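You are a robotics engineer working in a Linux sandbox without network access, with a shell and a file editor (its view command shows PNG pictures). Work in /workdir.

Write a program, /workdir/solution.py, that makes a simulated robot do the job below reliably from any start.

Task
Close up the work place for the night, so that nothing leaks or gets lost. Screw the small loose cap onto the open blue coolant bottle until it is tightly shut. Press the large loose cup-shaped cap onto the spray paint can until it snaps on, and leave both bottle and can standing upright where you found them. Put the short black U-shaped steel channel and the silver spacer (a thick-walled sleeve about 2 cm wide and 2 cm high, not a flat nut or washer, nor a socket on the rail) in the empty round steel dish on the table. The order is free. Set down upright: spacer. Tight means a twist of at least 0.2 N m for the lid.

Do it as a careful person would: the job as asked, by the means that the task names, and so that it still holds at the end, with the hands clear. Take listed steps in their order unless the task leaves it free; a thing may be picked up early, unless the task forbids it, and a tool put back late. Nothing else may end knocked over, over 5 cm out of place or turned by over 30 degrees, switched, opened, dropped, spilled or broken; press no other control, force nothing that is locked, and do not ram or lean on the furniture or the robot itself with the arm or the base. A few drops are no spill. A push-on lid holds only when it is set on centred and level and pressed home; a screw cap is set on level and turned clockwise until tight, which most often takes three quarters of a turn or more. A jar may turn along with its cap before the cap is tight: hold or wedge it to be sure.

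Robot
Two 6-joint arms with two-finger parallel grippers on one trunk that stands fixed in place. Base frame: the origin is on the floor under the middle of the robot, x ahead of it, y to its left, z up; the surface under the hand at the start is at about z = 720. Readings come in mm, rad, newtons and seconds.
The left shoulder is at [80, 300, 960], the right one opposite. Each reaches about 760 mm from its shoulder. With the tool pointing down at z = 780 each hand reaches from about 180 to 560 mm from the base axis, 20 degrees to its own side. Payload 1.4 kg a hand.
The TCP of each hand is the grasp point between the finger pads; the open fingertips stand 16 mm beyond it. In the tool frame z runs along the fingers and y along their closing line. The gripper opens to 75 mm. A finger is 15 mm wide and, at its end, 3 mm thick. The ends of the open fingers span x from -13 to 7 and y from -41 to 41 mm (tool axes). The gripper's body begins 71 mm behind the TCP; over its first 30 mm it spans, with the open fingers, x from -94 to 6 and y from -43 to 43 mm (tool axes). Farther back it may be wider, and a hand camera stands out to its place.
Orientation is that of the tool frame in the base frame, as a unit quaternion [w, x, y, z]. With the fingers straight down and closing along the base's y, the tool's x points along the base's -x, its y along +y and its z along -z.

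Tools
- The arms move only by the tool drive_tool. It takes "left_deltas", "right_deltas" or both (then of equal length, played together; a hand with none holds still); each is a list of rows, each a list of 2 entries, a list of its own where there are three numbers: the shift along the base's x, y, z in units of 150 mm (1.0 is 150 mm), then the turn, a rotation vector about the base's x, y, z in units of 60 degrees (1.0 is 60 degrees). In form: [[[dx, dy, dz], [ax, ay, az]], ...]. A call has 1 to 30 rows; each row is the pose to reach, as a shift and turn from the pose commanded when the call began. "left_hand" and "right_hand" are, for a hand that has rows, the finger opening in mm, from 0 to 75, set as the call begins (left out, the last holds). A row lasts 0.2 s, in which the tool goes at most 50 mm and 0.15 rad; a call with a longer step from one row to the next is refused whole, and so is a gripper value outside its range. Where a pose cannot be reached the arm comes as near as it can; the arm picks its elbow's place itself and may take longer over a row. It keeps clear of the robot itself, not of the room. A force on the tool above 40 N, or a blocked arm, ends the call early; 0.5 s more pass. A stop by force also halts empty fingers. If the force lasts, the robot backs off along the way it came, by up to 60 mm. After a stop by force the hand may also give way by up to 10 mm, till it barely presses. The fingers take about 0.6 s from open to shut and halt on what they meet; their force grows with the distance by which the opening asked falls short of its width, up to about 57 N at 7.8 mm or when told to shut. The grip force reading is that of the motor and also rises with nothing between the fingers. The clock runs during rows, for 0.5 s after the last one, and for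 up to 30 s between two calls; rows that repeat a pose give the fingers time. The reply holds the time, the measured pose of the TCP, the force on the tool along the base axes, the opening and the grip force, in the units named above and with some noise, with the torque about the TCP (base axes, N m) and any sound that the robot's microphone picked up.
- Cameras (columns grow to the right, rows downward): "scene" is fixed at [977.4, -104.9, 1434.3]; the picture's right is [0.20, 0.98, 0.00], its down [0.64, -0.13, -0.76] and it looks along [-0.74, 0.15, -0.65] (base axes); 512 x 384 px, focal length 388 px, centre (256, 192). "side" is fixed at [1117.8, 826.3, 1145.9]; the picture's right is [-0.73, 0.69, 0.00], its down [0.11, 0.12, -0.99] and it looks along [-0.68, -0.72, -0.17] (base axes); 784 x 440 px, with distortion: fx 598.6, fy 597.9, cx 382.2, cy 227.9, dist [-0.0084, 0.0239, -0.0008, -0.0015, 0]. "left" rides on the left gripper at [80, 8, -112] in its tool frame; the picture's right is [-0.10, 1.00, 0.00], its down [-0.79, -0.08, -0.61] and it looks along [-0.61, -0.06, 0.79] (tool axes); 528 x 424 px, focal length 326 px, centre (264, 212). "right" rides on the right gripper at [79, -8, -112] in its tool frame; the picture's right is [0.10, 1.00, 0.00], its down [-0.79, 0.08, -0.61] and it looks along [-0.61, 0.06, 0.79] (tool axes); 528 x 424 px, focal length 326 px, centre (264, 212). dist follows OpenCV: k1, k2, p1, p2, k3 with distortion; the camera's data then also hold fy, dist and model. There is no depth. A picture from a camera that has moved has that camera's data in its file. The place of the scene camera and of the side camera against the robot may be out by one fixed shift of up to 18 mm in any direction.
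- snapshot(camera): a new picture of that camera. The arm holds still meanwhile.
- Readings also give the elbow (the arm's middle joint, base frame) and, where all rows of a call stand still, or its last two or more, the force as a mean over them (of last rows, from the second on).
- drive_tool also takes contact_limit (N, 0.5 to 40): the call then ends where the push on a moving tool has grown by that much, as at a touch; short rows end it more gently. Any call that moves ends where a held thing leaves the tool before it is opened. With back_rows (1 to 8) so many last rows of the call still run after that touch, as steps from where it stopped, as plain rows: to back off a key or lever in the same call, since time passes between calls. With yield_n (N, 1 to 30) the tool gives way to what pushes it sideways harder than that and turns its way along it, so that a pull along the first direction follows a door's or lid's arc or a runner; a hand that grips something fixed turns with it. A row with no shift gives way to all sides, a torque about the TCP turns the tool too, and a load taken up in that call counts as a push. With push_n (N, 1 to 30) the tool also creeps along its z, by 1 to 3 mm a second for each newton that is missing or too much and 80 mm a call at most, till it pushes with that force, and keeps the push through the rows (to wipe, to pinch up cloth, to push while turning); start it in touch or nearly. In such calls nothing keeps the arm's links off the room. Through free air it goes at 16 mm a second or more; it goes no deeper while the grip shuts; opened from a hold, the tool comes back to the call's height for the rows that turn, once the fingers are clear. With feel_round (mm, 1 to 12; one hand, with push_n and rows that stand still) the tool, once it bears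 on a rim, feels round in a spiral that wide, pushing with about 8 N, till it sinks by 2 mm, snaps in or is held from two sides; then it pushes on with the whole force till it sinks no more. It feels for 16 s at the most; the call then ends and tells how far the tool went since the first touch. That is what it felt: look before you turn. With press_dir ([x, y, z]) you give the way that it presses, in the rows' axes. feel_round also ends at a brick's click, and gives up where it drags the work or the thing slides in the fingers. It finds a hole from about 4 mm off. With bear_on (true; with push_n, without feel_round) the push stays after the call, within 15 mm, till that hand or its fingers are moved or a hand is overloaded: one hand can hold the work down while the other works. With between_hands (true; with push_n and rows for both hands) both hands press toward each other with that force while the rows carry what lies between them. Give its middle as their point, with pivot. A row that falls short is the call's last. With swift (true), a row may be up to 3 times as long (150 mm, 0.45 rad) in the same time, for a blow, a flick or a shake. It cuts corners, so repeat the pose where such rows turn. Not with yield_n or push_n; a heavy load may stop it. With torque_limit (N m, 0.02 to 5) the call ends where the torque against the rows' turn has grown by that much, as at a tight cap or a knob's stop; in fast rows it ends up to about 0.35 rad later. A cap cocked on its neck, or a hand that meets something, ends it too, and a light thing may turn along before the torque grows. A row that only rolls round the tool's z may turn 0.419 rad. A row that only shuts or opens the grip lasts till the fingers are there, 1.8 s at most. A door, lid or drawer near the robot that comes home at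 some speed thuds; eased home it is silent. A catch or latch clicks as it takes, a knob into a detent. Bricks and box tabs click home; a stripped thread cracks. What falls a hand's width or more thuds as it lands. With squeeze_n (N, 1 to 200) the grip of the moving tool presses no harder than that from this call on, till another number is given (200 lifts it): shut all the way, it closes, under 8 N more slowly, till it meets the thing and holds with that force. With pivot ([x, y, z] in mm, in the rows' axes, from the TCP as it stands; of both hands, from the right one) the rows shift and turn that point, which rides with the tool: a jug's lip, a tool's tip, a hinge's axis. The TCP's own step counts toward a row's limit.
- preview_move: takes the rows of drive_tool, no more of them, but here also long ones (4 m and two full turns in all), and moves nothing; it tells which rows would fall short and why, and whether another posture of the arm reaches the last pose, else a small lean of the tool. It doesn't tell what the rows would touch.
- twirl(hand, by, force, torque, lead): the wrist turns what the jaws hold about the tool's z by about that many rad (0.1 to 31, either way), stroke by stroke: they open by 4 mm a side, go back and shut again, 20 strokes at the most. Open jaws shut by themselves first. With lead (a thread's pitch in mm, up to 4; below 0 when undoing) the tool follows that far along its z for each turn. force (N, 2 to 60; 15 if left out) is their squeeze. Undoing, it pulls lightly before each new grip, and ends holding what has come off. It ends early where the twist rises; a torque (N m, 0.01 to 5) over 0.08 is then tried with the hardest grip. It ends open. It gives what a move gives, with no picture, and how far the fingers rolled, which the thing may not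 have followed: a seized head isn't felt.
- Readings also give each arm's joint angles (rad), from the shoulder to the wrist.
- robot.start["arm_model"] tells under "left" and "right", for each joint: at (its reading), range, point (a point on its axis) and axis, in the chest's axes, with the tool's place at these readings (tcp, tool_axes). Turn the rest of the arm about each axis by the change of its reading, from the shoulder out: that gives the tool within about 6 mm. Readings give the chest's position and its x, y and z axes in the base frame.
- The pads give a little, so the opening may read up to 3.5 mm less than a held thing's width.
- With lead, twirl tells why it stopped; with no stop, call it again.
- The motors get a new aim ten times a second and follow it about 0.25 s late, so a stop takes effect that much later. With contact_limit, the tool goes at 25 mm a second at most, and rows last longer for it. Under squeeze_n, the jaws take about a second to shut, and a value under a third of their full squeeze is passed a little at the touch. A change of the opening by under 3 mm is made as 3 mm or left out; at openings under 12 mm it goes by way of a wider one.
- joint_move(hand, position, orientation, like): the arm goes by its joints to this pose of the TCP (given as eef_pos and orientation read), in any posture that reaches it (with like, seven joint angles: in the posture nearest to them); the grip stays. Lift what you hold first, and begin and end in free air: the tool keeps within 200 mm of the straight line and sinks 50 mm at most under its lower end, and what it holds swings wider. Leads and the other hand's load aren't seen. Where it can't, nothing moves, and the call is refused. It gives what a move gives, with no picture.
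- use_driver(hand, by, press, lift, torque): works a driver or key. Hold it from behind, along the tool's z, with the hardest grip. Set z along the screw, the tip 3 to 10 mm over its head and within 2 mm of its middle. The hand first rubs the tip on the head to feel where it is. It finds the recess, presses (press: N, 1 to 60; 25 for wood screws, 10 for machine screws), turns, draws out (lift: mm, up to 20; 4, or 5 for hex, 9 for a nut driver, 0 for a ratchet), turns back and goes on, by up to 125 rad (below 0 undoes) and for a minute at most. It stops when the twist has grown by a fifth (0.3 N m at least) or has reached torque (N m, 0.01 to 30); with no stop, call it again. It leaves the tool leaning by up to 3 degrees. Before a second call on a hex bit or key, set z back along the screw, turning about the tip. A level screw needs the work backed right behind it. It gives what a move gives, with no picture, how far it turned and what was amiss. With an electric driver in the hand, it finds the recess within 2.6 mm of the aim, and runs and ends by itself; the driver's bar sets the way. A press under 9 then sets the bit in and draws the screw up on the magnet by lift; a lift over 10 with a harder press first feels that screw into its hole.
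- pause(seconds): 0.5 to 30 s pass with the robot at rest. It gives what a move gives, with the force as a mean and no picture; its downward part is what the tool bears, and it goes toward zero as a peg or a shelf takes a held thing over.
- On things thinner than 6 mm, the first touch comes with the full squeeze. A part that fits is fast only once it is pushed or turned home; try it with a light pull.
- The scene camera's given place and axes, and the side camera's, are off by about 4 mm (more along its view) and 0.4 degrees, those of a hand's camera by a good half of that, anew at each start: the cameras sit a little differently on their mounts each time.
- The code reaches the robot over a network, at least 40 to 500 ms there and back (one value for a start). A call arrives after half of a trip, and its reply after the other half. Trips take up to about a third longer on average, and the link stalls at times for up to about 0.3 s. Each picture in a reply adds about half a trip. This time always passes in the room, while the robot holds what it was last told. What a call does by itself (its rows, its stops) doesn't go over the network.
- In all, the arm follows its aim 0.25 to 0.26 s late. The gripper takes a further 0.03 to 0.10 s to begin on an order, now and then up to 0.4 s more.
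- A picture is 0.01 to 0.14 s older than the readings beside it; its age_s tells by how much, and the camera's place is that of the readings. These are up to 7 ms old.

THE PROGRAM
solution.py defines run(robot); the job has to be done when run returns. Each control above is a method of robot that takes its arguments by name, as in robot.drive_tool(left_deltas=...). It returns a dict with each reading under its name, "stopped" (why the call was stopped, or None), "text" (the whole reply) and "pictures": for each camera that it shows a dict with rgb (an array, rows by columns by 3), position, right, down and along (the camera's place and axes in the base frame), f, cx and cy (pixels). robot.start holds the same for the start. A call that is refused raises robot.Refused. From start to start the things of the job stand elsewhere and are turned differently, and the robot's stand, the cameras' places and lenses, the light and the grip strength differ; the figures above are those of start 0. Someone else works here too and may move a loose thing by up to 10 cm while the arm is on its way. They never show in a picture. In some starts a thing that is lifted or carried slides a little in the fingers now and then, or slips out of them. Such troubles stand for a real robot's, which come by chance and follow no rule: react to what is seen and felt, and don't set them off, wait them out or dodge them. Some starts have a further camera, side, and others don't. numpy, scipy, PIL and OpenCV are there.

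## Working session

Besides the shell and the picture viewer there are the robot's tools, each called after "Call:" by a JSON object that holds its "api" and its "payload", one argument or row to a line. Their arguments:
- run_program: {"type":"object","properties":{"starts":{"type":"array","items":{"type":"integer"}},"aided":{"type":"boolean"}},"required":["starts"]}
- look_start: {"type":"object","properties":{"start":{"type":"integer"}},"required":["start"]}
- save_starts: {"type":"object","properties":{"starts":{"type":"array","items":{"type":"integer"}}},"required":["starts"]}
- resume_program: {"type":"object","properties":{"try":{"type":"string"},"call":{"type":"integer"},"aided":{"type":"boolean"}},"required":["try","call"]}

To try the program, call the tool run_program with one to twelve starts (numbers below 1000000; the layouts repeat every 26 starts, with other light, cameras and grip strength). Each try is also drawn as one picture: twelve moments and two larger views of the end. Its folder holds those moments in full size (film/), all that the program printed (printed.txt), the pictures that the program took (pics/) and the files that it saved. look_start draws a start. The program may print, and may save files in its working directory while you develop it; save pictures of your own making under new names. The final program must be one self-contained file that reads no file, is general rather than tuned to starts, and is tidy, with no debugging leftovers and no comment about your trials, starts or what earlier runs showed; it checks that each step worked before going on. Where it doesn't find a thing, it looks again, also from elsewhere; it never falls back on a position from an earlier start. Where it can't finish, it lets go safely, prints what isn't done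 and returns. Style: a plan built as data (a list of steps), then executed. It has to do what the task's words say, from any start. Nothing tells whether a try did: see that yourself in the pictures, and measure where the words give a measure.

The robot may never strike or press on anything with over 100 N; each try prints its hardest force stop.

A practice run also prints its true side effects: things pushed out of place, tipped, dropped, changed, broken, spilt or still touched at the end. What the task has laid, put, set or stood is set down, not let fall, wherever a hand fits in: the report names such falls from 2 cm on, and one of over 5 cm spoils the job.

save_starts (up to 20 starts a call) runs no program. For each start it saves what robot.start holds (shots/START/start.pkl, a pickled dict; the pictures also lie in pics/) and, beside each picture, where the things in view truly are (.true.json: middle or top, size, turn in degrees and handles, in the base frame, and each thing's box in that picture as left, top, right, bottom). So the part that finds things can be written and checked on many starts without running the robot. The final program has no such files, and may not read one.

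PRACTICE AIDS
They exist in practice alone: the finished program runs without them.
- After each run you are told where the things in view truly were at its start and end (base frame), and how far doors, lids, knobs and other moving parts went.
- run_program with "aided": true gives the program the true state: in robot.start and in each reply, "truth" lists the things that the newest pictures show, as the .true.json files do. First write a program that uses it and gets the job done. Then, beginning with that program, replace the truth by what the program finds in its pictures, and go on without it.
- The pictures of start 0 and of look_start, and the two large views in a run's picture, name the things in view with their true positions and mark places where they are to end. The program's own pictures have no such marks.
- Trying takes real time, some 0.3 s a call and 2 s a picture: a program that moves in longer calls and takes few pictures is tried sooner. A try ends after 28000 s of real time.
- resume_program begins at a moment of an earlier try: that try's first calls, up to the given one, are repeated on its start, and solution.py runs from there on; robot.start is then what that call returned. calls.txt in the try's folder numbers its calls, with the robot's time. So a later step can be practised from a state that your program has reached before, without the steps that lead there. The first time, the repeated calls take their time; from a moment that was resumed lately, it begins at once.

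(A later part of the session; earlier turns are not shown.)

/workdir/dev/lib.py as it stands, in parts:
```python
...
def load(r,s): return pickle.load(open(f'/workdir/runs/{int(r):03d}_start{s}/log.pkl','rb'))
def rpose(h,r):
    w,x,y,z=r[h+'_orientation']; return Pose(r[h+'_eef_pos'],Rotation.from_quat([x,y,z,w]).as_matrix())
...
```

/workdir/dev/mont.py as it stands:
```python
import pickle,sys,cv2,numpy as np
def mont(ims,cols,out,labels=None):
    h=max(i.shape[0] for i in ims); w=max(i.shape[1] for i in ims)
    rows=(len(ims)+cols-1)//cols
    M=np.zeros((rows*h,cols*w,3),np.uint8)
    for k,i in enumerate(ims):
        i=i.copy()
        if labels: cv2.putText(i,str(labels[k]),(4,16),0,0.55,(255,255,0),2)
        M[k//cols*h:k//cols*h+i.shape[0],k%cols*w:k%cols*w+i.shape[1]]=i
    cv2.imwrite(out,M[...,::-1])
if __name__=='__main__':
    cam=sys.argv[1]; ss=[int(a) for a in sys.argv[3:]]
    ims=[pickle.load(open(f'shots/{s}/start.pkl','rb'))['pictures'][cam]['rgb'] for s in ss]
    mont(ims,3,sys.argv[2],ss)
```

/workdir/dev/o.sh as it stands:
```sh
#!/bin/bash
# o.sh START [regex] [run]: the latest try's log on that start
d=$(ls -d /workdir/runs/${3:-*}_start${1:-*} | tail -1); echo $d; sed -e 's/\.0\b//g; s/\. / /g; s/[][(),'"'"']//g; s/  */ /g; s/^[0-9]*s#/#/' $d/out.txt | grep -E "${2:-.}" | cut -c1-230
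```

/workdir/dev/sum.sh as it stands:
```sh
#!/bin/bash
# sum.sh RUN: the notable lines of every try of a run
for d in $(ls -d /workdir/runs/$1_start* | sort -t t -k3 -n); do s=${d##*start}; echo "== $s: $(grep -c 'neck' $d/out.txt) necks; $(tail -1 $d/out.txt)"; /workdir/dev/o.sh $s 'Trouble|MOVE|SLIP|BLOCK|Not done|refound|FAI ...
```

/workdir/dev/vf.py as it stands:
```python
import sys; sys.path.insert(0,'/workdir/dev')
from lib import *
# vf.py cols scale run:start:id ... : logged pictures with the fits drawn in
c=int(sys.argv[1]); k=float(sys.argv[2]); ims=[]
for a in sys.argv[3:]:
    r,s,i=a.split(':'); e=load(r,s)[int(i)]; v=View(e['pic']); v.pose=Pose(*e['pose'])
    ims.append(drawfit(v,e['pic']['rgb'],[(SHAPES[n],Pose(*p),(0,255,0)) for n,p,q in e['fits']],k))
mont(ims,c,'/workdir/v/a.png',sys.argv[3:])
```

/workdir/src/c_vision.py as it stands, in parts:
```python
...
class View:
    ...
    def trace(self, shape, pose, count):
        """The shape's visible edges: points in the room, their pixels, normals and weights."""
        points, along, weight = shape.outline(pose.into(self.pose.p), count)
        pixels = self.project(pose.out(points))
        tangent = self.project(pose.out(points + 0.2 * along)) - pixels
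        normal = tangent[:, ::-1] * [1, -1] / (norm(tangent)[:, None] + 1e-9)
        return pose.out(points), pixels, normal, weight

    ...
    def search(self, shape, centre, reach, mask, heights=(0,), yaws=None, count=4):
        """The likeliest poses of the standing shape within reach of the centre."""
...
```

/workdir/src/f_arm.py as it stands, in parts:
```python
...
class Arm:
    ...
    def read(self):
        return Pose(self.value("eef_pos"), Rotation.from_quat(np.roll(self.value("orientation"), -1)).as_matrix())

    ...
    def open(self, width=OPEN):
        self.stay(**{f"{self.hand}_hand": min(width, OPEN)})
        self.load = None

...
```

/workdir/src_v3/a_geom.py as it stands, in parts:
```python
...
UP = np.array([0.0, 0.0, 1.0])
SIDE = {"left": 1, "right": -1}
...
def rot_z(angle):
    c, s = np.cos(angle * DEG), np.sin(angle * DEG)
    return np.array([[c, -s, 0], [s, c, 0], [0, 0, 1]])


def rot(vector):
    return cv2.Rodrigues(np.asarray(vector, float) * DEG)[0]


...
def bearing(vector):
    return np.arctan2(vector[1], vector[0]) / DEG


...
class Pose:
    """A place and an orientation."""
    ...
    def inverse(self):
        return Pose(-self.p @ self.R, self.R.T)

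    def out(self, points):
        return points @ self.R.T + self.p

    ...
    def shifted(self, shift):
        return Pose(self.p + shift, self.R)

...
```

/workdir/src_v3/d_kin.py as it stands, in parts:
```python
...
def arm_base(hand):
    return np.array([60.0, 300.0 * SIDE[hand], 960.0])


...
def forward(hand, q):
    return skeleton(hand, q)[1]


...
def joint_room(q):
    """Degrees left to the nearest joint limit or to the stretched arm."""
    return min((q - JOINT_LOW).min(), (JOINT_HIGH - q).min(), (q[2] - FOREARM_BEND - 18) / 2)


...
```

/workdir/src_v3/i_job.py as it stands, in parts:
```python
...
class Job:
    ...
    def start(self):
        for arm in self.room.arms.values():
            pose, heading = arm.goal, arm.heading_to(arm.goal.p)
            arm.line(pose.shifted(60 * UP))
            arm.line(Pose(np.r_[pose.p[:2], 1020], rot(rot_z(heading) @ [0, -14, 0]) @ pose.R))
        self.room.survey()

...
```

Call:
{"api": "run_program", "payload": {
  "starts": [15,16,17,18,19,20,21,22,23,24,25,12],
  "aided": true
}}

```text
start 15: the program ran to its end; ended at 440 s after 220 calls; force stops 0; side effects: none; picture: runs/034_start15/film.png
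truly, at the start (base frame, mm): coolant bottle middle [430.0, 171.0, 831.0], turned 94.0 degrees; spray can middle [473.0, -341.0, 809.0], turned -166.0 degrees; steel channel middle [456.0, -199.0, 733.0], turned 97.0 degrees; dish top [598.0, -97.0, 734.0], turned -179.0 degrees; steel spacer middle [478.0, -5.0, 730.0], turned -11.0 degrees; lid middle [570.0, -270.0, 746.0], turned -90.0 degrees; lid middle [590.0, 150.0, 731.0], turned -90.0 degrees; washer middle [650.0, 300.0, 721.0], turned -90.0 degrees; washer middle [650.0, 240.0, 721.0], turned -90.0 degrees; washer middle [658.0, 270.0, 721.0], turned -90.0 degrees; nut middle [657.0, 404.0, 724.0], turned -40.0 degrees; steel parts dish middle [598.0, -97.0, 741.0], turned -179.0 degrees; nut middle [651.0, 432.0, 724.0], turned -65.0 degrees; nut middle [645.0, 460.0, 724.0], turned -90.0 degrees; cross screwdriver middle [665.0, -450.0, 735.0], turned -86.0 degrees; socket middle [662.0, 536.0, 742.0], turned -90.0 degrees
truly, at the end (base frame, mm): coolant bottle middle [431.0, 171.0, 832.0], turned 92.0 degrees; spray can middle [475.0, -342.0, 809.0], turned -165.0 degrees; steel channel middle [614.0, -90.0, 747.0], turned 112.0 degrees; dish top [598.0, -97.0, 734.0], turned -179.0 degrees; steel spacer middle [567.0, -110.0, 744.0], turned -24.0 degrees; lid middle [431.0, 171.0, 936.0], turned 87.0 degrees; lid middle [475.0, -342.0, 893.0], turned -84.0 degrees
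truly, parts that move: pliers handle turns from 0 (shut) to 28 (open) degrees: 0 at the start, 0 to 0 on the way, 0 at the end

start 16: the program ran to its end; ended at 449 s after 217 calls; force stops 0; side effects: none; picture: runs/034_start16/film.png
truly, at the start (base frame, mm): coolant bottle middle [453.0, 162.0, 831.0], turned -131.0 degrees; spray can middle [452.0, -268.0, 809.0], turned 166.0 degrees; steel channel middle [396.0, -141.0, 733.0], turned -94.0 degrees; dish top [602.0, -52.0, 734.0], turned 168.0 degrees; steel spacer middle [399.0, 55.0, 730.0], turned -96.0 degrees; lid middle [570.0, -270.0, 746.0], turned -90.0 degrees; lid middle [590.0, 150.0, 731.0], turned -90.0 degrees; washer middle [650.0, 300.0, 721.0], turned -90.0 degrees; washer middle [650.0, 240.0, 721.0], turned -90.0 degrees; washer middle [658.0, 270.0, 721.0], turned -90.0 degrees; nut middle [657.0, 404.0, 724.0], turned -40.0 degrees; nut middle [651.0, 432.0, 724.0], turned -65.0 degrees; cross screwdriver middle [665.0, -450.0, 735.0], turned -86.0 degrees; nut middle [645.0, 460.0, 724.0], turned -90.0 degrees; steel parts dish middle [602.0, -52.0, 741.0], turned 168.0 degrees; flat screwdriver middle [715.0, -470.0, 735.0], turned -83.0 degrees
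truly, at the end (base frame, mm): coolant bottle middle [452.0, 163.0, 832.0], turned -132.0 degrees; spray can middle [452.0, -268.0, 809.0], turned 166.0 degrees; steel channel middle [617.0, -46.0, 747.0], turned -65.0 degrees; dish top [602.0, -52.0, 734.0], turned 168.0 degrees; steel spacer middle [578.0, -65.0, 744.0], turned -132.0 degrees; lid middle [452.0, -268.0, 893.0], turned -134.0 degrees; lid middle [452.0, 163.0, 936.0], turned 73.0 degrees
truly, parts that move: pliers handle turns from 0 (shut) to 28 (open) degrees: 0 at the start, 0 to 0 on the way, 0 at the end

start 17: the program ran to its end; ended at 424 s after 210 calls; force stops 0; side effects: none; picture: runs/034_start17/film.png
truly, at the start (base frame, mm): coolant bottle middle [460.0, 249.0, 831.0], turned -137.0 degrees; spray can middle [445.0, -255.0, 809.0], turned -59.0 degrees; steel channel middle [399.0, -23.0, 733.0], turned 63.0 degrees; dish top [585.0, -66.0, 734.0], turned -116.0 degrees; steel spacer middle [521.0, 120.0, 730.0], turned 164.0 degrees; lid middle [570.0, -220.0, 746.0], turned -90.0 degrees; cross screwdriver middle [665.0, -400.0, 735.0], turned -86.0 degrees; lid middle [590.0, 200.0, 731.0], turned -90.0 degrees; steel parts dish middle [585.0, -66.0, 741.0], turned -116.0 degrees; flat screwdriver middle [715.0, -420.0, 735.0], turned -83.0 degrees; washer middle [650.0, 290.0, 721.0], turned -90.0 degrees; washer middle [650.0, 350.0, 721.0], turned -90.0 degrees; washer middle [658.0, 320.0, 721.0], turned -90.0 degrees; insulating tape middle [675.0, -585.0, 729.0], turned -90.0 degrees; sponge middle [800.0, -330.0, 736.0]
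truly, at the end (base frame, mm): coolant bottle middle [461.0, 248.0, 832.0], turned -136.0 degrees; spray can middle [445.0, -255.0, 809.0], turned -59.0 degrees; steel channel middle [605.0, -57.0, 747.0], turned 115.0 degrees; dish top [585.0, -66.0, 734.0], turned -116.0 degrees; steel spacer middle [565.0, -79.0, 744.0], turned 145.0 degrees; lid middle [461.0, 248.0, 936.0], turned -26.0 degrees; lid middle [445.0, -255.0, 893.0], turned -47.0 degrees
truly, parts that move: pliers handle turns from 0 (shut) to 28 (open) degrees: 0 at the start, 0 to 0 on the way, 0 at the end

start 18: the program ran to its end; ended at 511 s after 248 calls; force stops 0; side effects: none; picture: runs/034_start18/film.png
truly, at the start (base frame, mm): coolant bottle middle [465.0, 278.0, 831.0], turned -84.0 degrees; spray can middle [400.0, -287.0, 809.0], turned 119.0 degrees; steel channel middle [331.0, -156.0, 733.0], turned 49.0 degrees; dish top [550.0, 5.0, 734.0], turned -32.0 degrees; steel spacer middle [420.0, 161.0, 730.0], turned -158.0 degrees; lid middle [540.0, 200.0, 731.0], turned -90.0 degrees; washer middle [600.0, 290.0, 721.0], turned -90.0 degrees; lid middle [520.0, -220.0, 746.0], turned -90.0 degrees; washer middle [600.0, 350.0, 721.0], turned -90.0 degrees; washer middle [608.0, 320.0, 721.0], turned -90.0 degrees; nut middle [607.0, 454.0, 724.0], turned -40.0 degrees; nut middle [601.0, 482.0, 724.0], turned -65.0 degrees; nut middle [595.0, 510.0, 724.0], turned -90.0 degrees; cross screwdriver middle [615.0, -400.0, 735.0], turned -86.0 degrees; steel parts dish middle [550.0, 5.0, 741.0], turned -32.0 degrees; hex key middle [730.0, 430.0, 722.0], turned -140.0 degrees
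truly, at the end (base frame, mm): coolant bottle middle [459.0, 277.0, 831.0], turned -81.0 degrees; spray can middle [402.0, -286.0, 809.0], turned 119.0 degrees; steel channel middle [571.0, -5.0, 747.0], turned 59.0 degrees; dish top [550.0, 5.0, 734.0], turned -32.0 degrees; steel spacer middle [533.0, 23.0, 744.0], turned 152.0 degrees; lid middle [402.0, -286.0, 893.0], turned -72.0 degrees; lid middle [459.0, 277.0, 935.0], turned 51.0 degrees; washer middle [600.0, 290.0, 721.0], turned -90.0 degrees; washer middle [600.0, 350.0, 721.0], turned -90.0 degrees; washer middle [608.0, 320.0, 721.0], turned -90.0 degrees
truly, parts that move: pliers handle turns from 0 (shut) to 28 (open) degrees: 0 at the start, 0 to 0 on the way, 0 at the end

start 19: the program ran to its end; ended at 698 s after 298 calls; force stops 0; side effects: spacer tipped; picture: runs/034_start19/film.png
truly, at the start (base frame, mm): coolant bottle middle [428.0, 225.0, 831.0], turned -78.0 degrees; spray can middle [404.0, -205.0, 809.0], turned -132.0 degrees; steel channel middle [398.0, -45.0, 733.0], turned -44.0 degrees; dish top [566.0, -93.0, 734.0], turned -148.0 degrees; steel spacer middle [396.0, 64.0, 730.0], turned -148.0 degrees; lid middle [570.0, -270.0, 746.0], turned -90.0 degrees; steel parts dish middle [566.0, -93.0, 741.0], turned -148.0 degrees; cross screwdriver middle [665.0, -450.0, 735.0], turned -86.0 degrees; lid middle [590.0, 150.0, 731.0], turned -90.0 degrees; washer middle [650.0, 300.0, 721.0], turned -90.0 degrees; flat screwdriver middle [715.0, -470.0, 735.0], turned -83.0 degrees; washer middle [650.0, 240.0, 721.0], turned -90.0 degrees; washer middle [658.0, 270.0, 721.0], turned -90.0 degrees; nut middle [657.0, 404.0, 724.0],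 turned -40.0 degrees; nut middle [651.0, 432.0, 724.0], turned -65.0 degrees; nut middle [645.0, 460.0, 724.0], turned -90.0 degrees
truly, at the end (base frame, mm): coolant bottle middle [431.0, 226.0, 832.0], turned -81.0 degrees; spray can middle [404.0, -205.0, 809.0], turned -132.0 degrees; steel channel middle [586.0, -86.0, 747.0], turned -68.0 degrees; dish top [566.0, -93.0, 734.0], turned -148.0 degrees; steel spacer middle [539.0, -94.0, 744.0], turned 23.0 degrees; lid middle [431.0, 226.0, 936.0], turned 93.0 degrees; lid middle [404.0, -205.0, 893.0], turned -90.0 degrees
truly, parts that move: pliers handle turns from 0 (shut) to 28 (open) degrees: 0 at the start, 0 to 0 on the way, 0 at the end

start 20: the program ran to its end; ended at 620 s after 271 calls; force stops 0; side effects: none; picture: runs/034_start20/film.png
truly, at the start (base frame, mm): coolant bottle middle [441.0, 142.0, 831.0], turned -92.0 degrees; spray can middle [432.0, -278.0, 809.0], turned -83.0 degrees; steel channel middle [362.0, 6.0, 733.0], turned 149.0 degrees; dish top [534.0, -36.0, 734.0], turned 162.0 degrees; steel spacer middle [367.0, 151.0, 730.0], turned 18.0 degrees; lid middle [540.0, 200.0, 731.0], turned -90.0 degrees; washer middle [600.0, 290.0, 721.0], turned -90.0 degrees; lid middle [520.0, -220.0, 746.0], turned -90.0 degrees; washer middle [600.0, 350.0, 721.0], turned -90.0 degrees; washer middle [608.0, 320.0, 721.0], turned -90.0 degrees; nut middle [607.0, 454.0, 724.0], turned -40.0 degrees; nut middle [601.0, 482.0, 724.0], turned -65.0 degrees; nut middle [595.0, 510.0, 724.0], turned -90.0 degrees; cross screwdriver middle [615.0, -400.0, 735.0], turned -86.0 degrees; steel parts dish middle [534.0, -36.0, 741.0], turned 162.0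 degrees; hex key middle [730.0, 430.0, 722.0], turned -140.0 degrees
truly, at the end (base frame, mm): coolant bottle middle [438.0, 141.0, 831.0], turned -99.0 degrees; spray can middle [432.0, -278.0, 809.0], turned -83.0 degrees; steel channel middle [552.0, -26.0, 747.0], turned 120.0 degrees; dish top [534.0, -36.0, 734.0], turned 162.0 degrees; steel spacer middle [509.0, -35.0, 744.0], turned 52.0 degrees; lid middle [432.0, -278.0, 893.0], turned -67.0 degrees; lid middle [438.0, 141.0, 935.0], turned 41.0 degrees; washer middle [600.0, 290.0, 721.0], turned -90.0 degrees; washer middle [600.0, 350.0, 721.0], turned -90.0 degrees; washer middle [608.0, 320.0, 721.0], turned -90.0 degrees; cross screwdriver middle [615.0, -400.0, 735.0], turned -86.0 degrees
truly, parts that move: pliers handle turns from 0 (shut) to 28 (open) degrees: 0 at the start, 0 to 0 on the way, 0 at the end

start 21: the program ran to its end; ended at 777 s after 342 calls; force stops 0; side effects: none; picture: runs/034_start21/film.png
truly, at the start (base frame, mm): coolant bottle middle [488.0, 273.0, 831.0], turned 104.0 degrees; spray can middle [480.0, -309.0, 809.0], turned 174.0 degrees; steel channel middle [534.0, -144.0, 733.0], turned 86.0 degrees; dish top [561.0, 34.0, 734.0], turned 1.0 degrees; steel spacer middle [395.0, -50.0, 730.0], turned 120.0 degrees; lid middle [570.0, -220.0, 746.0], turned -90.0 degrees; cross screwdriver middle [665.0, -400.0, 735.0], turned -86.0 degrees; lid middle [590.0, 200.0, 731.0], turned -90.0 degrees; flat screwdriver middle [715.0, -420.0, 735.0], turned -83.0 degrees; washer middle [650.0, 290.0, 721.0], turned -90.0 degrees; washer middle [650.0, 350.0, 721.0], turned -90.0 degrees; washer middle [658.0, 320.0, 721.0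], turned -90.0 degrees; steel parts dish middle [561.0, 34.0, 741.0], turned 1.0 degrees; nut middle [657.0, 454.0, 724.0], turned -40.0 degrees; nut middle [651.0, 482.0, 724.0], turned -65.0 degrees; insulating tape middle [675.0, -585.0, 729.0], turned -90.0 degrees
truly, at the end (base frame, mm): coolant bottle middle [484.0, 273.0, 832.0], turned 102.0 degrees; spray can middle [480.0, -309.0, 809.0], turned 174.0 degrees; steel channel middle [576.0, 48.0, 747.0], turned 124.0 degrees; dish top [561.0, 34.0, 734.0], turned 1.0 degrees; steel spacer middle [530.0, 14.0, 744.0], turned 120.0 degrees; lid middle [484.0, 273.0, 936.0], turned 57.0 degrees; lid middle [480.0, -309.0, 893.0], turned -82.0 degrees
truly, parts that move: pliers handle turns from 0 (shut) to 28 (open) degrees: 0 at the start, 0 to 0 on the way, 0 at the end

start 22: the program ran to its end; ended at 441 s after 214 calls; force stops 0; side effects: none; picture: runs/034_start22/film.png
truly, at the start (base frame, mm): coolant bottle middle [413.0, 250.0, 831.0], turned -113.0 degrees; spray can middle [431.0, -187.0, 809.0], turned 89.0 degrees; steel channel middle [463.0, -73.0, 733.0], turned 74.0 degrees; dish top [598.0, 12.0, 734.0], turned 93.0 degrees; steel spacer middle [428.0, 123.0, 730.0], turned -77.0 degrees; lid middle [590.0, 200.0, 731.0], turned -90.0 degrees; washer middle [650.0, 290.0, 721.0], turned -90.0 degrees; washer middle [650.0, 350.0, 721.0], turned -90.0 degrees; washer middle [658.0, 320.0, 721.0], turned -90.0 degrees; lid middle [570.0, -220.0, 746.0], turned -90.0 degrees; nut middle [657.0, 454.0, 724.0], turned -40.0 degrees; nut middle [651.0, 482.0, 724.0], turned -65.0 degrees; nut middle [645.0, 510.0, 724.0], turned -90.0 degrees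; cross screwdriver middle [665.0, -400.0, 735.0], turned -86.0 degrees; hex key middle [780.0, 430.0, 722.0], turned -140.0 degrees; steel parts dish middle [598.0, 12.0, 741.0], turned 93.0 degrees
truly, at the end (base frame, mm): coolant bottle middle [418.0, 248.0, 832.0], turned -111.0 degrees; spray can middle [432.0, -186.0, 809.0], turned 90.0 degrees; steel channel middle [615.0, 6.0, 747.0], turned 62.0 degrees; dish top [598.0, 12.0, 734.0], turned 93.0 degrees; steel spacer middle [570.0, -8.0, 744.0], turned -125.0 degrees; lid middle [418.0, 248.0, 936.0], turned 17.0 degrees; lid middle [432.0, -186.0, 893.0], turned -112.0 degrees
truly, parts that move: pliers handle turns from 0 (shut) to 28 (open) degrees: 0 at the start, 0 to 0 on the way, 0 at the end

start 23: the program ran to its end; ended at 580 s after 264 calls; force stops 0; side effects: none; picture: runs/034_start23/film.png
truly, at the start (base frame, mm): coolant bottle middle [409.0, 241.0, 831.0], turned 179.0 degrees; spray can middle [420.0, -309.0, 809.0], turned 98.0 degrees; steel channel middle [396.0, -88.0, 733.0], turned 56.0 degrees; dish top [606.0, -41.0, 734.0], turned 3.0 degrees; steel spacer middle [479.0, -11.0, 730.0], turned -39.0 degrees; washer middle [650.0, 300.0, 721.0], turned -90.0 degrees; washer middle [658.0, 270.0, 721.0], turned -90.0 degrees; lid middle [590.0, 150.0, 731.0], turned -90.0 degrees; washer middle [650.0, 240.0, 721.0], turned -90.0 degrees; nut middle [657.0, 404.0, 724.0], turned -40.0 degrees; nut middle [651.0, 432.0, 724.0], turned -65.0 degrees; nut middle [645.0, 460.0, 724.0], turned -90.0 degrees; lid middle [570.0, -270.0, 746.0], turned -90.0 degrees; socket middle [662.0, 536.0, 742.0], turned -90.0 degrees; hex key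 middle [780.0, 380.0, 722.0], turned -140.0 degrees; socket middle [662.0, 569.0, 742.0], turned -90.0 degrees
truly, at the end (base frame, mm): coolant bottle middle [407.0, 245.0, 831.0], turned -178.0 degrees; spray can middle [422.0, -310.0, 809.0], turned 98.0 degrees; steel channel middle [624.0, -33.0, 747.0], turned 115.0 degrees; dish top [606.0, -41.0, 734.0], turned 3.0 degrees; steel spacer middle [584.0, -52.0, 744.0], turned -48.0 degrees; lid middle [407.0, 245.0, 935.0], turned -17.0 degrees; lid middle [422.0, -310.0, 893.0], turned -65.0 degrees
truly, parts that move: pliers handle turns from 0 (shut) to 28 (open) degrees: 0 at the start, 0 to 0 on the way, 0 at the end

start 24: the program ran to its end; ended at 658 s after 301 calls; force stops 0; side effects: none; picture: runs/034_start24/film.png
truly, at the start (base frame, mm): coolant bottle middle [479.0, 293.0, 831.0], turned 104.0 degrees; spray can middle [500.0, -291.0, 809.0], turned -57.0 degrees; steel channel middle [512.0, -77.0, 733.0], turned -31.0 degrees; dish top [641.0, 76.0, 734.0], turned -85.0 degrees; steel spacer middle [464.0, 82.0, 730.0], turned 156.0 degrees; lid middle [620.0, -220.0, 746.0], turned -90.0 degrees; cross screwdriver middle [715.0, -400.0, 735.0], turned -86.0 degrees; nut middle [695.0, 510.0, 724.0], turned -90.0 degrees; flat screwdriver middle [765.0, -420.0, 735.0], turned -83.0 degrees; nut middle [701.0, 482.0, 724.0], turned -65.0 degrees; nut middle [707.0, 454.0, 724.0], turned -40.0 degrees
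truly, at the end (base frame, mm): coolant bottle middle [478.0, 291.0, 831.0], turned 108.0 degrees; spray can middle [501.0, -291.0, 809.0], turned -57.0 degrees; steel channel middle [660.0, 70.0, 747.0], turned 68.0 degrees; dish top [641.0, 76.0, 734.0], turned -85.0 degrees; steel spacer middle [608.0, 90.0, 744.0], turned 68.0 degrees; lid middle [478.0, 291.0, 935.0], turned 120.0 degrees; lid middle [501.0, -291.0, 893.0], turned -67.0 degrees
truly, parts that move: pliers handle turns from 0 (shut) to 28 (open) degrees: 0 at the start, 0 to 0 on the way, 0 at the end

start 25: the program ran to its end; ended at 1219 s after 423 calls; force stops 0; side effects: none; picture: runs/034_start25/film.png
truly, at the start (base frame, mm): coolant bottle middle [426.0, 202.0, 831.0], turned -120.0 degrees; spray can middle [447.0, -296.0, 809.0], turned 13.0 degrees; steel channel middle [432.0, -11.0, 733.0], turned 98.0 degrees; dish top [611.0, 13.0, 734.0], turned -114.0 degrees; steel spacer middle [454.0, -74.0, 730.0], turned -86.0 degrees; lid middle [570.0, -220.0, 746.0], turned -90.0 degrees; lid middle [590.0, 200.0, 731.0], turned -90.0 degrees; washer middle [650.0, 290.0, 721.0], turned -90.0 degrees; washer middle [650.0, 350.0, 721.0], turned -90.0 degrees; washer middle [658.0, 320.0, 721.0], turned -90.0 degrees; cross screwdriver middle [665.0, -400.0, 735.0], turned -86.0 degrees; nut middle [657.0, 454.0, 724.0], turned -40.0 degrees; nut middle [651.0, 482.0, 724.0], turned -65.0 degrees; flat screwdriver middle [715.0, -420.0, 735.0], turned -83.0 degrees; nut middle [645.0, 510.0, 724.0], turned -90.0 degrees; steel parts dish middle [611.0, 13.0, 741.0], turned -114.0 degrees
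truly, at the end (base frame, mm): coolant bottle middle [430.0, 201.0, 832.0], turned -116.0 degrees; spray can middle [447.0, -296.0, 809.0], turned 13.0 degrees; steel channel middle [630.0, 3.0, 747.0], turned 62.0 degrees; dish top [611.0, 13.0, 734.0], turned -114.0 degrees; steel spacer middle [579.0, 32.0, 744.0], turned -65.0 degrees; lid middle [430.0, 201.0, 936.0], turned -18.0 degrees; lid middle [447.0, -296.0, 893.0], turned -69.0 degrees
truly, parts that move: pliers handle turns from 0 (shut) to 28 (open) degrees: 0 at the start, 0 to 0 on the way, 0 at the end

start 12: the program ran to its end; ended at 586 s after 284 calls; force stops 0; side effects: channel offcut tipped; picture: runs/034_start12/film.png
truly, at the start (base frame, mm): coolant bottle middle [479.0, 306.0, 831.0], turned 96.0 degrees; spray can middle [393.0, -129.0, 809.0], turned -130.0 degrees; steel channel middle [345.0, 63.0, 733.0], turned 29.0 degrees; dish top [529.0, 36.0, 734.0], turned 15.0 degrees; steel spacer middle [401.0, -40.0, 730.0], turned 115.0 degrees; lid middle [520.0, -220.0, 746.0], turned -90.0 degrees; cross screwdriver middle [615.0, -400.0, 735.0], turned -86.0 degrees; flat screwdriver middle [665.0, -420.0, 735.0], turned -83.0 degrees; nut middle [595.0, 510.0, 724.0], turned -90.0 degrees; socket middle [612.0, 586.0, 742.0], turned -90.0 degrees; socket middle [612.0, 619.0, 742.0], turned -90.0 degrees; nut middle [601.0, 482.0, 724.0], turned -65.0 degrees; socket middle [612.0, 652.0, 742.0], turned -90.0 degrees; nut middle [607.0, 454.0, 724.0], turned -40.0 degrees; sponge middle [750.0, -330.0, 736.0]; bolt middle [665.0, 595.0, 729.0], turned -55.0 degrees
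truly, at the end (base frame, mm): coolant bottle middle [475.0, 305.0, 832.0], turned 97.0 degrees; spray can middle [394.0, -128.0, 809.0], turned -129.0 degrees; steel channel middle [548.0, 26.0, 751.0], turned 61.0 degrees; dish top [529.0, 36.0, 734.0], turned 15.0 degrees; steel spacer middle [520.0, 56.0, 744.0], turned 180.0 degrees; lid middle [475.0, 305.0, 936.0], turned 57.0 degrees; lid middle [394.0, -128.0, 893.0], turned -74.0 degrees; cross screwdriver middle [615.0, -400.0, 735.0], turned -86.0 degrees
truly, parts that move: pliers handle turns from 0 (shut) to 28 (open) degrees: 0 at the start, 0 to 0 on the way, 0 at the end
```

```bash
cd /workdir; dev/sum.sh 034 9
```

```text
== 12: 2 necks; 585s#284 end; cpu 142
Trouble in trying to put the channel in the dish: stopped in row 6 left hand: the held thing left the tool; the commanded pose is now the measured one.
#32 SLIP channel at 431.4 82.7 794.9 T390 77 720 y24 t90 48 34 26
#50 refound channel 387.3 77.6 720 -156 2 T390 77 720 y24 t90
#138 spot 477.1 308 720 56 MOVE
== 15: 3 necks; 440s#220 end; cpu 42
== 16: 2 necks; 448s#217 end; cpu 42
== 17: 2 necks; 423s#210 end; cpu 44
== 18: 2 necks; 510s#248 end; cpu 72
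#104 spot 423.6 279.7 720 78 MOVE
== 19: 2 necks; 696s#298 end; cpu 145
Trouble in trying to put the channel in the dish: stopped in row 4 right hand: the held thing left the tool; the commanded pose is now the measured one.
#31 SLIP channel at 393.5 -55.7 752.7 T392 -54 720 y-40 t0 48 34 26
#50 refound channel 392.4 -53.7 720 140 0 T392 -54 720 y-40 t0
Trouble in trying to stand the spacer in the dish: stopped in row 8 right hand: the held thing left the tool; the commanded pose is now the measured one.
#95 SLIP spacer at 462 -44.4 774.9 T457 -20 716 y-160 t90 20 19 20
#113 refound spacer 455.1 -20.6 720 24 1 T457 -20 716 y-160 t90
== 20: 4 necks; 619s#271 end; cpu 58
#110 spot 439.6 73.9 720 45 MOVE
== 21: 10 necks; 777s#342 end; cpu 136
Trouble in trying to put the channel in the dish: stopped in row 5 right hand: the held thing left the tool; the commanded pose is now the measured one.
#33 SLIP channel at 506.7 -64.4 795.3 T522 -93 720 y108 t0 48 34 26
#51 refound channel 521.3 -95.1 720 107 0 T522 -93 720 y108 t0
#139 spot 486 273.1 720 73 MOVE
== 22: 2 necks; 440s#214 end; cpu 44
== 23: 4 necks; 580s#264 end; cpu 53
Trouble in trying to look round: the left arm does not reach that far.
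#110 spot 405.3 242.1 720 57 MOVE
== 24: 3 necks; 658s#301 end; cpu 127
Trouble in trying to put the channel in the dish: stopped in row 1 left hand: the held thing left the tool; the commanded pose is now the measured one.
#32 SLIP channel at 518.6 -80.6 758.9 T512 -76 720 y-33 t0 48 34 26
#50 refound channel 509.8 -79.5 720 146 0 T512 -76 720 y-33 t0
#146 spot 476.7 183.8 720 69 MOVE
== 25: 24 necks; 1217s#423 end; cpu 126
Trouble in trying to put the channel in the dish: stopped in row 4 right hand: the held thing left the tool; the commanded pose is now the measured one.
#30 SLIP channel at 428.1 -2.6 757.9 T428 -15 720 y98 t0 48 34 26
#48 refound channel 425.6 -9.1 720 98 0 T428 -15 720 y98 t0
Trouble in trying to screw the cap onto the bottle: the cap does not sink onto the neck.
```

```bash
cd /workdir; dev/o.sh 25 'hold|neck|touch|seated|Trouble|load cap|look . bottle' 034 | awk '/load cap/{p=1} p' | cut -c1-130 | awk '/load cap/{n++; if(n>5 && n<24 && n%6) next} {print}' | head -60; dev/o.sh 21 'hold|neck|seated' 034 | cut -c1-130
```

```text
#151 41 load cap pinch -0.2 -0.4 14.9 tilt21.1 q0.98 w38.8 581.3 201.4 754.5 T587 202 751 y-90 t1
#154 42 load cap pinch -0.9 -0.9 15.8 tilt21.7 q0.79 w38.8 420.1 206.8 1000 T423 204 999 y-138 t1
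#154 42 look l bottle 420.1 205.4 720.1 y65 q0.75 s0.66 T426 202 720 y-120 t0
#163 hold -28 0.1 110 0.3 1 -1.6 w 55 T427 201 720 y-118 t0
#165 44 load cap pinch 0.1 -0.3 14.6 tilt20.6 q0.94 w38.5 421 206.3 983.6 T427 204 981 y-94 t2
#165 neck 419.6 202.3 943.1 q0.64 rel -1.4 -4 -40.4 true 0 -3.
#168 touch 2 T423 207 944 y-94 t1
#170 45 load cap pinch 0 -0.3 14.6 tilt20.9 q0.94 w38.5 415 209.8 975.8 T421 208 973 y-94 t1
#170 neck 416.9 202.4 945.1 q0.59 rel 1.9 -7.4 -30.7 true 6 -7.
#177 46 load cap pinch 0.2 -0.2 14.5 tilt21 q0.93 w38.5 416.2 203.7 977.4 T422 202 975 y-94 t1
#177 neck 418.4 201.9 944.3 q0.63 rel 2.2 -1.8 -33.1 true 5 -1.
#184 47 load cap pinch 0.2 -0.2 14.5 tilt21 q0.92 w38.5 417.3 203.1 976.7 T423 200 974 y-95 t1
#184 neck 418.3 202.2 944.8 q0.61 rel 1 -0.8 -31.9 true 4 1.
#191 neck 417.7 201.8 945.3 q0.62 rel -2.4 -2.9 -33.9 true 1 -1.
#197 neck 416.2 202.1 944.7 q0.62 rel -0.5 0.1 -33.5 true 4 1.
#202 neck 418 202.7 944.5 q0.63 rel 3.5 -2.2 -32.9 true 7 -1.
#209 neck 417.4 202 945.3 q0.59 rel -2.5 -0.6 -33.9 true 1 1.
#216 neck 415.6 201.7 945.2 q0.61 rel -1 0.7 -33.5 true 5 2.
#223 53 load cap pinch 0.1 -0.2 14.5 tilt21.6 q0.93 w38.5 415.7 205.3 978.3 T422 203 976 y-94 t1
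#223 neck 416.1 202.3 944.5 q0.62 rel 0.4 -3 -33.7 true 5 -2.
#230 neck 417.1 201.2 945.4 q0.61 rel -3.3 -4.8 -33.9 true 1 -3.
#237 neck 417.6 202.1 944.3 q0.64 rel 5.8 -0.5 -31.9 true 8 1.
#243 neck 416 202.2 945.2 q0.59 rel -6.6 1.3 -34.6 true -3 2.
#248 neck 417 201.6 944.3 q0.61 rel 4 -7.3 -31.6 true 7 -6.
#253 neck 417.3 202.7 944 q0.62 rel 0.2 4.5 -33.4 true 4 6.
#260 59 load cap pinch -0.9 -1 14.8 tilt26.5 q0.93 w38.5 419.5 209.4 977.4 T425 206 976 y-98 t2
#260 neck 416.8 202.5 944.6 q0.58 rel -2.8 -6.9 -32.8 true 1 -5.
#266 neck 417 202.1 943.9 q0.62 rel 4.4 1.6 -31.9 true 8 3.
#272 neck 415.3 202.3 944.3 q0.60 rel -6.4 -0.9 -32.7 true -1 0.
#279 neck 417.5 202.3 942.9 q0.65 rel 8.6 -3.7 -30.5 true 11 -3.
#286 neck 416.7 202.5 944.5 q0.59 rel -3 2 -33. true 1 4.
#292 neck 416.8 201.9 944 q0.60 rel 1.4 -7.7 -31.8 true 5 -6.
Trouble in trying to screw the cap onto the bottle: the cap does not sink onto the neck.
#308 65 load cap pinch -2.3 -1.9 16 tilt33 q0.93 w38.2 586.3 199.3 742.1 T586 199 738 y160 t6
#310 touch 2.8 T585 200 720 y160 t5
#328 69 load cap pinch 0 -0.4 19.6 tilt25 q0.97 w39 577.6 201.4 751.6 T579 201 749 y163 t1
#331 70 load cap pinch -1.2 1.5 22 tilt23 q0.81 w38.8 406.6 210.5 1000.1 T 408 209 1002 y-153 t0
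#331 70 look l bottle 420.3 204.5 719.1 y68 q0.77 s0.66 T426 201 720 y-117 t0
#341 hold -28 0.1 110 -1.2 -1.4 -3.3 w 54.8 T427 200 720 y-116 t0
#343 72 load cap pinch 0.1 -0.6 19.6 tilt25 q0.92 w38.8 416.1 206.2 983.1 T422 204 981 y-108 t1
#343 neck 419.4 202.6 942.1 q0.67 rel 3.3 -3.5 -41 true 5 -4.
#346 touch 2 T422 208 943 y-108 t1
#348 73 load cap pinch 0.1 -0.6 19.6 tilt25.4 q0.93 w38.8 415.4 210.6 975.2 T421 208 974 y-108 t1
#348 neck 417.9 201.8 944.1 q0.63 rel 2.5 -8.8 -31.1 true 6 -8.
#355 touch -0.6 T425 201 927 y-108 t0
#355 seated 30 T425 201 927 y-108 t0 T426 201 720 y-115 t0
#420 74 look l bottle 424.7 206 719.2 y71 q0.77 s0.78 T430 201 720 y-116 t0
/workdir/runs/034_start21
#182 hold -28 -7.4 110 0.3 0.6 2 w 56.4 T486 271 720 y74 t0
#184 neck 485.7 268.7 946.5 q0.69 rel 2.3 -6 -39 true 3 -5.
#191 neck 485.7 269.3 946.9 q0.67 rel 5 -5.3 -35.6 true 6 -4.
#198 neck 485.7 268.8 947 q0.67 rel 0.5 -0.8 -34.3 true 2 1.
#205 neck 485.9 269.8 947 q0.68 rel -0.6 -0.2 -37.4 true 1 1.
#212 neck 485.6 269.1 946.9 q0.69 rel -2.6 -2.9 -34.3 true -1 -1.
#219 neck 485.6 268.4 946.9 q0.68 rel 1.8 -0.2 -34.5 true 3 1.
#226 neck 485.6 269 946.6 q0.69 rel 3.7 -1.9 -34.9 true 5 -1.
#233 neck 485.4 268.7 947.2 q0.65 rel -2.4 0.4 -33.6 true -1 2.
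#240 neck 486 269.9 946.7 q0.68 rel -1 2.3 -35.7 true 0 4.
#247 neck 482 267.3 950.8 q0.60 rel -2.7 -8.1 -24.5 true 2 -5.
#253 seated 41 T487 270 928 y-59 t1 T486 271 720 y76 t1
```

```bash
cd /workdir; ls exp; grep -l feel_round -r exp dev src_v3 runs/*/*.py 2>/dev/null | head; cat > dev/neckstat.py <<'EOF'
import re,glob,sys,numpy as np
np.set_printoptions(precision=1,suppress=True)
for d in sorted(glob.glob('/workdir/runs/0[3-9]*_start*')):
    if int(d.split('/')[-1][:3])<int(sys.argv[1]): continue
    try: t=open(d+'/out.txt').read()
    except: continue
    rows=[]
    for m in re.finditer(r'neck \[(.*?)\] q([\d.]+) rel \[(.*?)\] true \[(.*?)\]',t):
        p,q,rel,true=[np.array(x.split(),float) for x in m.groups()]; rows.append(np.r_[true-rel[:2],q])
    h=re.search(r'seated (-?\d+)',t)
    if len(rows)>1 and h:
        a=np.radians(int(h.group(1))); R=np.array([[np.cos(a),np.sin(a)],[-np.sin(a),np.cos(a)]]); rows=np.array(rows)
        print(d[-11:],len(rows),'first',R@rows[0,:2],'then',R@rows[1:,:2].mean(0),'q',rows[1:,2].mean().round(2),'h',h.group(1))
EOF
python dev/neckstat.py 31
```

```text
e1.py
e2.py
e3.py
e4.py
gauge.py
lie.py
runs/010_start10/solution.py
runs/012_start10/solution.py
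runs/017_start0/solution.py
runs/018_start0/solution.py
runs/019_start0/solution.py
runs/020_start0/solution.py
runs/021_start0/solution.py
runs/022_start0/solution.py
runs/023_start0/solution.py
runs/024_start0/solution.py
/031_start0 2 first [ 2.4 -0.7] then [ 2.8 -1.6] q 0.57 h 19
/031_start6 2 first [ 4.1 -1.5] then [ 4.6 -2.4] q 0.67 h -11
/031_start8 2 first [ 2.  -2.3] then [ 3.9 -1.6] q 0.65 h 20
/033_start1 3 first [ 2.  -0.6] then [ 3.  -0.6] q 0.72 h 28
033_start10 3 first [ 1.2 -1.1] then [ 3.  -1.1] q 0.62 h 24
033_start11 2 first [ 0.2 -0.1] then [ 2.  -0.2] q 0.62 h 31
033_start12 2 first [ 0.6 -0.8] then [ 3.6 -0.9] q 0.62 h 16
033_start13 2 first [ 0.6 -0.3] then [ 3.9 -2.1] q 0.57 h 26
033_start14 2 first [ 1.2 -2.6] then [ 3.5 -3.1] q 0.61 h 9
/033_start4 6 first [ 0.2 -2.3] then [ 2.7 -0.7] q 0.66 h 39
/033_start5 3 first [ 1.5 -0.2] then [ 3.3 -0.9] q 0.64 h 18
/033_start6 2 first [-1.3  0.3] then [ 2.5 -0.5] q 0.65 h 5
/033_start9 2 first [1.8 0.4] then [ 2.7 -0.3] q 0.66 h 23
034_start12 2 first [ 0.9 -0.2] then [ 2.4 -0.8] q 0.68 h 16
034_start15 3 first [-0.9 -0.1] then [ 3.3 -1.1] q 0.7 h 26
034_start16 2 first [ 0.9 -1.1] then [ 3.1 -0.8] q 0.6 h 11
034_start17 2 first [1.4 0. ] then [ 3.5 -1.2] q 0.61 h 8
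034_start18 2 first [ 1.2 -0.5] then [2.5 0.1] q 0.66 h 42
034_start19 2 first [-3.2  0.5] then [ 0.7 -0. ] q 0.68 h 34
034_start20 4 first [-0.7  0.3] then [ 3.1 -0.2] q 0.59 h -1
034_start21 10 first [1.2 0.3] then [2.4 0.1] q 0.67 h 41
034_start22 2 first [ 1.1 -0.9] then [2.8 0.3] q 0.63 h 37
034_start23 4 first [ 1.  -1.3] then [ 4.  -1.1] q 0.57 h 21
034_start24 3 first [0.3 0.1] then [ 3.5 -0.2] q 0.7 h 15
034_start25 23 first [1.7 0.2] then [ 3.8 -0.8] q 0.62 h 30
```

```bash
cd /workdir; cat > /tmp/t.py <<'EOF'
import sys; sys.path.insert(0,'/workdir/dev')
from lib import *
for r,s in ((34,25),(34,21),(34,20),(34,23),(34,15),(34,16),(34,17)):
    T=pickle.load(open(f'/workdir/runs/0{r}_start{s}/trace.pkl','rb')); out=[]
    for a,t in zip(T,T[1:]):
        if t[0]=='settle' and t[1]=='left' and not t[5] and a[0]=='settle' and a[5]:
            P=forward('left',t[2])
            if 925<P.p[2]<975:
                R=rot_z(-(bearing(P.R[:,1])-90)); out.append(f"{(R@a[4]).round(1)}>{(R@t[4]).round(1)}")
    print(s,' '.join(out[:12]))
EOF
python /tmp/t.py | sed 's/  */ /g; s/\[ /[/g'; python dev/vf.py 2 1 34:25:47 34:25:73
```

```text
25 [0.2 -0.8 -0.9]>[1.5 -1.1 6. ] [0.2 0.1 -1.4]>[2. -0.8 6.2] [0.5 -1.3 -0.2]>[1.5 -1.5 7.5] [0.3 0.1 -0.7]>[0.8 -1. 7.5] [0.6 -0.2 0.5]>[3.3 -0.7 6.4] [-0.1 0.2 0.7]>[2.6 -1.8 6.8] [0. -1.2 1.5]>[2. -1. 7.8] [1.4 -0.7 0.8]>[1.9 -1.1 6.9] [0.4 -0.4 -0.3]>[1.6 -1.8 6.4] [0.7 -0.5 -0.9]>[1.5 -0.8 7.8] [-0.9 1. 0.9]>[2.3 -0.7 6. ] [-0.5 0.6 0.3]>[2.4 -1.9 7.9]
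21 [1.5 -0.7 0.2]>[-1.5 -0.9 -2. ] [1. 0.3 0.2]>[2.2 -0.4 6.7] [-0.9 1.6 -1.3]>[0.1 -0.7 4.5] [0.1 -1.5 0.7]>[0.6 -1.1 7. ] [-1. -0. -2.]>[0.5 -1.2 7. ] [0.4 0. 3.3]>[1.1 -1.4 6.9] [-0.1 0.6 0.5]>[2. -1. 7.] [0.9 -0.4 1.1]>[1.7 -1.1 6.7] [0.5 -0.9 1. ]>[0.6 -1. 7.6] [-0.9 0.7 -0.2]>[1.5 -1.3 6.5] [1.4 0.1 0.5]>[0.9 -0.5 11.1] [0.7 0.1 0.2]>[-0. -0.6 0.2]
20 [-0.4 -0.3 -0.5]>[-0.1 -0.7 0.9] [0.4 0. 0.4]>[2.3 0.2 7.5] [0.1 0.7 -1.1]>[2. -0.6 8.7] [0.6 -0.6 -0.8]>[1.2 -1. 7.3] [-0.5 -1.7 1.5]>[2. -0.8 6.2] [0.5 0.1 0.5]>[-0.9 -0.3 -0.2] [-1.7 -0.7 0.4]>[1.9 -0.1 -0.1] [-0. -0.6 1.1]>[-0. -0.7 6.2]
23 [-1. -0.1 -1.1]>[1. -0.5 1. ] [0.7 0.1 0.1]>[1.7 0.6 6.9] [-0.3 0.3 -0.5]>[2.2 -0.6 7.7] [0.6 -0. 0.1]>[1.7 -0.1 6. ] [-0. -0.2 0.5]>[1.8 -0.8 7.9] [0.2 -0.2 -0.6]>[0.4 -0.8 0.2] [-0.3 1.2 0.9]>[0.7 -1.2 0.6] [0.4 0.9 0.2]>[-0.1 0.1 7.5]
15 [-0.4 -0.9 0.6]>[0.5 -1.1 8.5] [-1.4 0.8 -2. ]>[1.7 -2.4 7.2] [-0.1 0.3 1.1]>[1.9 -0.4 1.9]
16 [-0.9 -0.4 -1. ]>[2. -1.2 6.4] [0.5 -0.2 -0.2]>[1.1 0.1 0.2]
17 [0.1 -0. 0.8]>[2.4 -0.9 5.9] [-0.3 -0.4 0.9]>[1.6 -0.9 -0.1]
```

View /workdir/v/a.png

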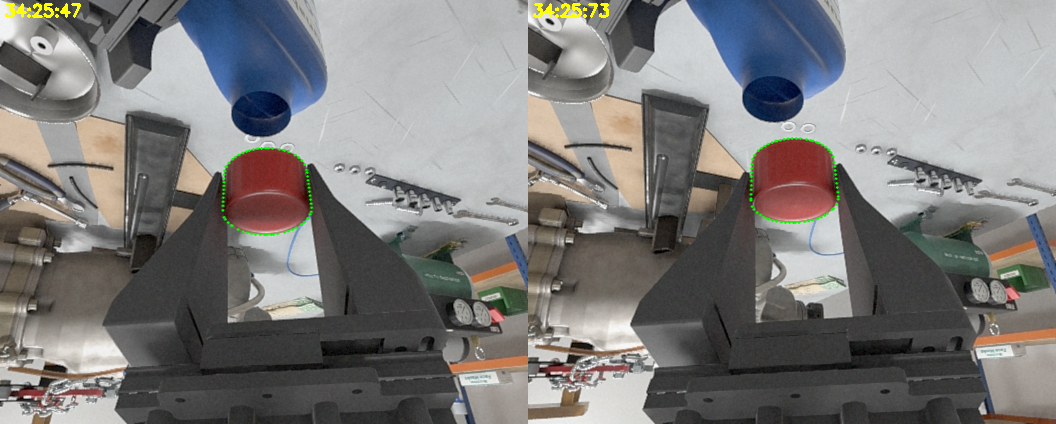

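```bash
cd /workdir; cat > /tmp/t.py <<'EOF'
import sys; sys.path.insert(0,'/workdir/dev')
from lib import *
seen=set()
for s in range(40):
    st=pickle.load(open(f'/workdir/shots/{s}/start.pkl','rb'))
    for h in SIDE:
        P=rpose(h,st); k=(h,)+tuple((P.p/25).round())
        if k in seen: continue
        seen.add(k); hd=bearing(P.p-arm_base(h))
        up=[r for r in (60,42,24,0) if joint_room(inverse(h,P.shifted(r*UP)))>1 or r==0][0]
        print(s,h[0],P.p.round(),round(P.lean),'up',up,[round(joint_room(inverse(h,Pose(np.r_[P.p[:2],1020],rot(rot_z(hd)@[0,-t,0])@P.R)))) for t in (14,22,30)])
EOF
python /tmp/t.py
```

```text
0 l [306. 301. 884.] 180 up 60 [11, 19, 26]
0 r [ 394. -300.  884.] 179 up 60 [10, 20, 30]
1 l [397. 300. 886.] 180 up 60 [10, 21, 31]
1 r [ 308. -300.  885.] 179 up 60 [12, 19, 27]
2 l [496. 303. 885.] 180 up 0 [-3, 13, 22]
3 l [323. 540. 888.] 180 up 60 [11, 22, 33]
7 l [393. 298. 890.] 179 up 60 [9, 19, 29]
9 l [302. 302. 888.] 179 up 60 [10, 17, 25]
10 l [294. 567. 888.] 179 up 60 [12, 22, 33]
12 l [306. 556. 888.] 179 up 60 [12, 22, 33]
22 l [499. 300. 889.] 179 up 0 [-2, 15, 22]
24 l [326. 537. 887.] 179 up 60 [11, 22, 33]
29 l [323. 540. 887.] 180 up 60 [11, 22, 33]
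36 l [294. 566. 887.] 180 up 60 [12, 22, 33]
```

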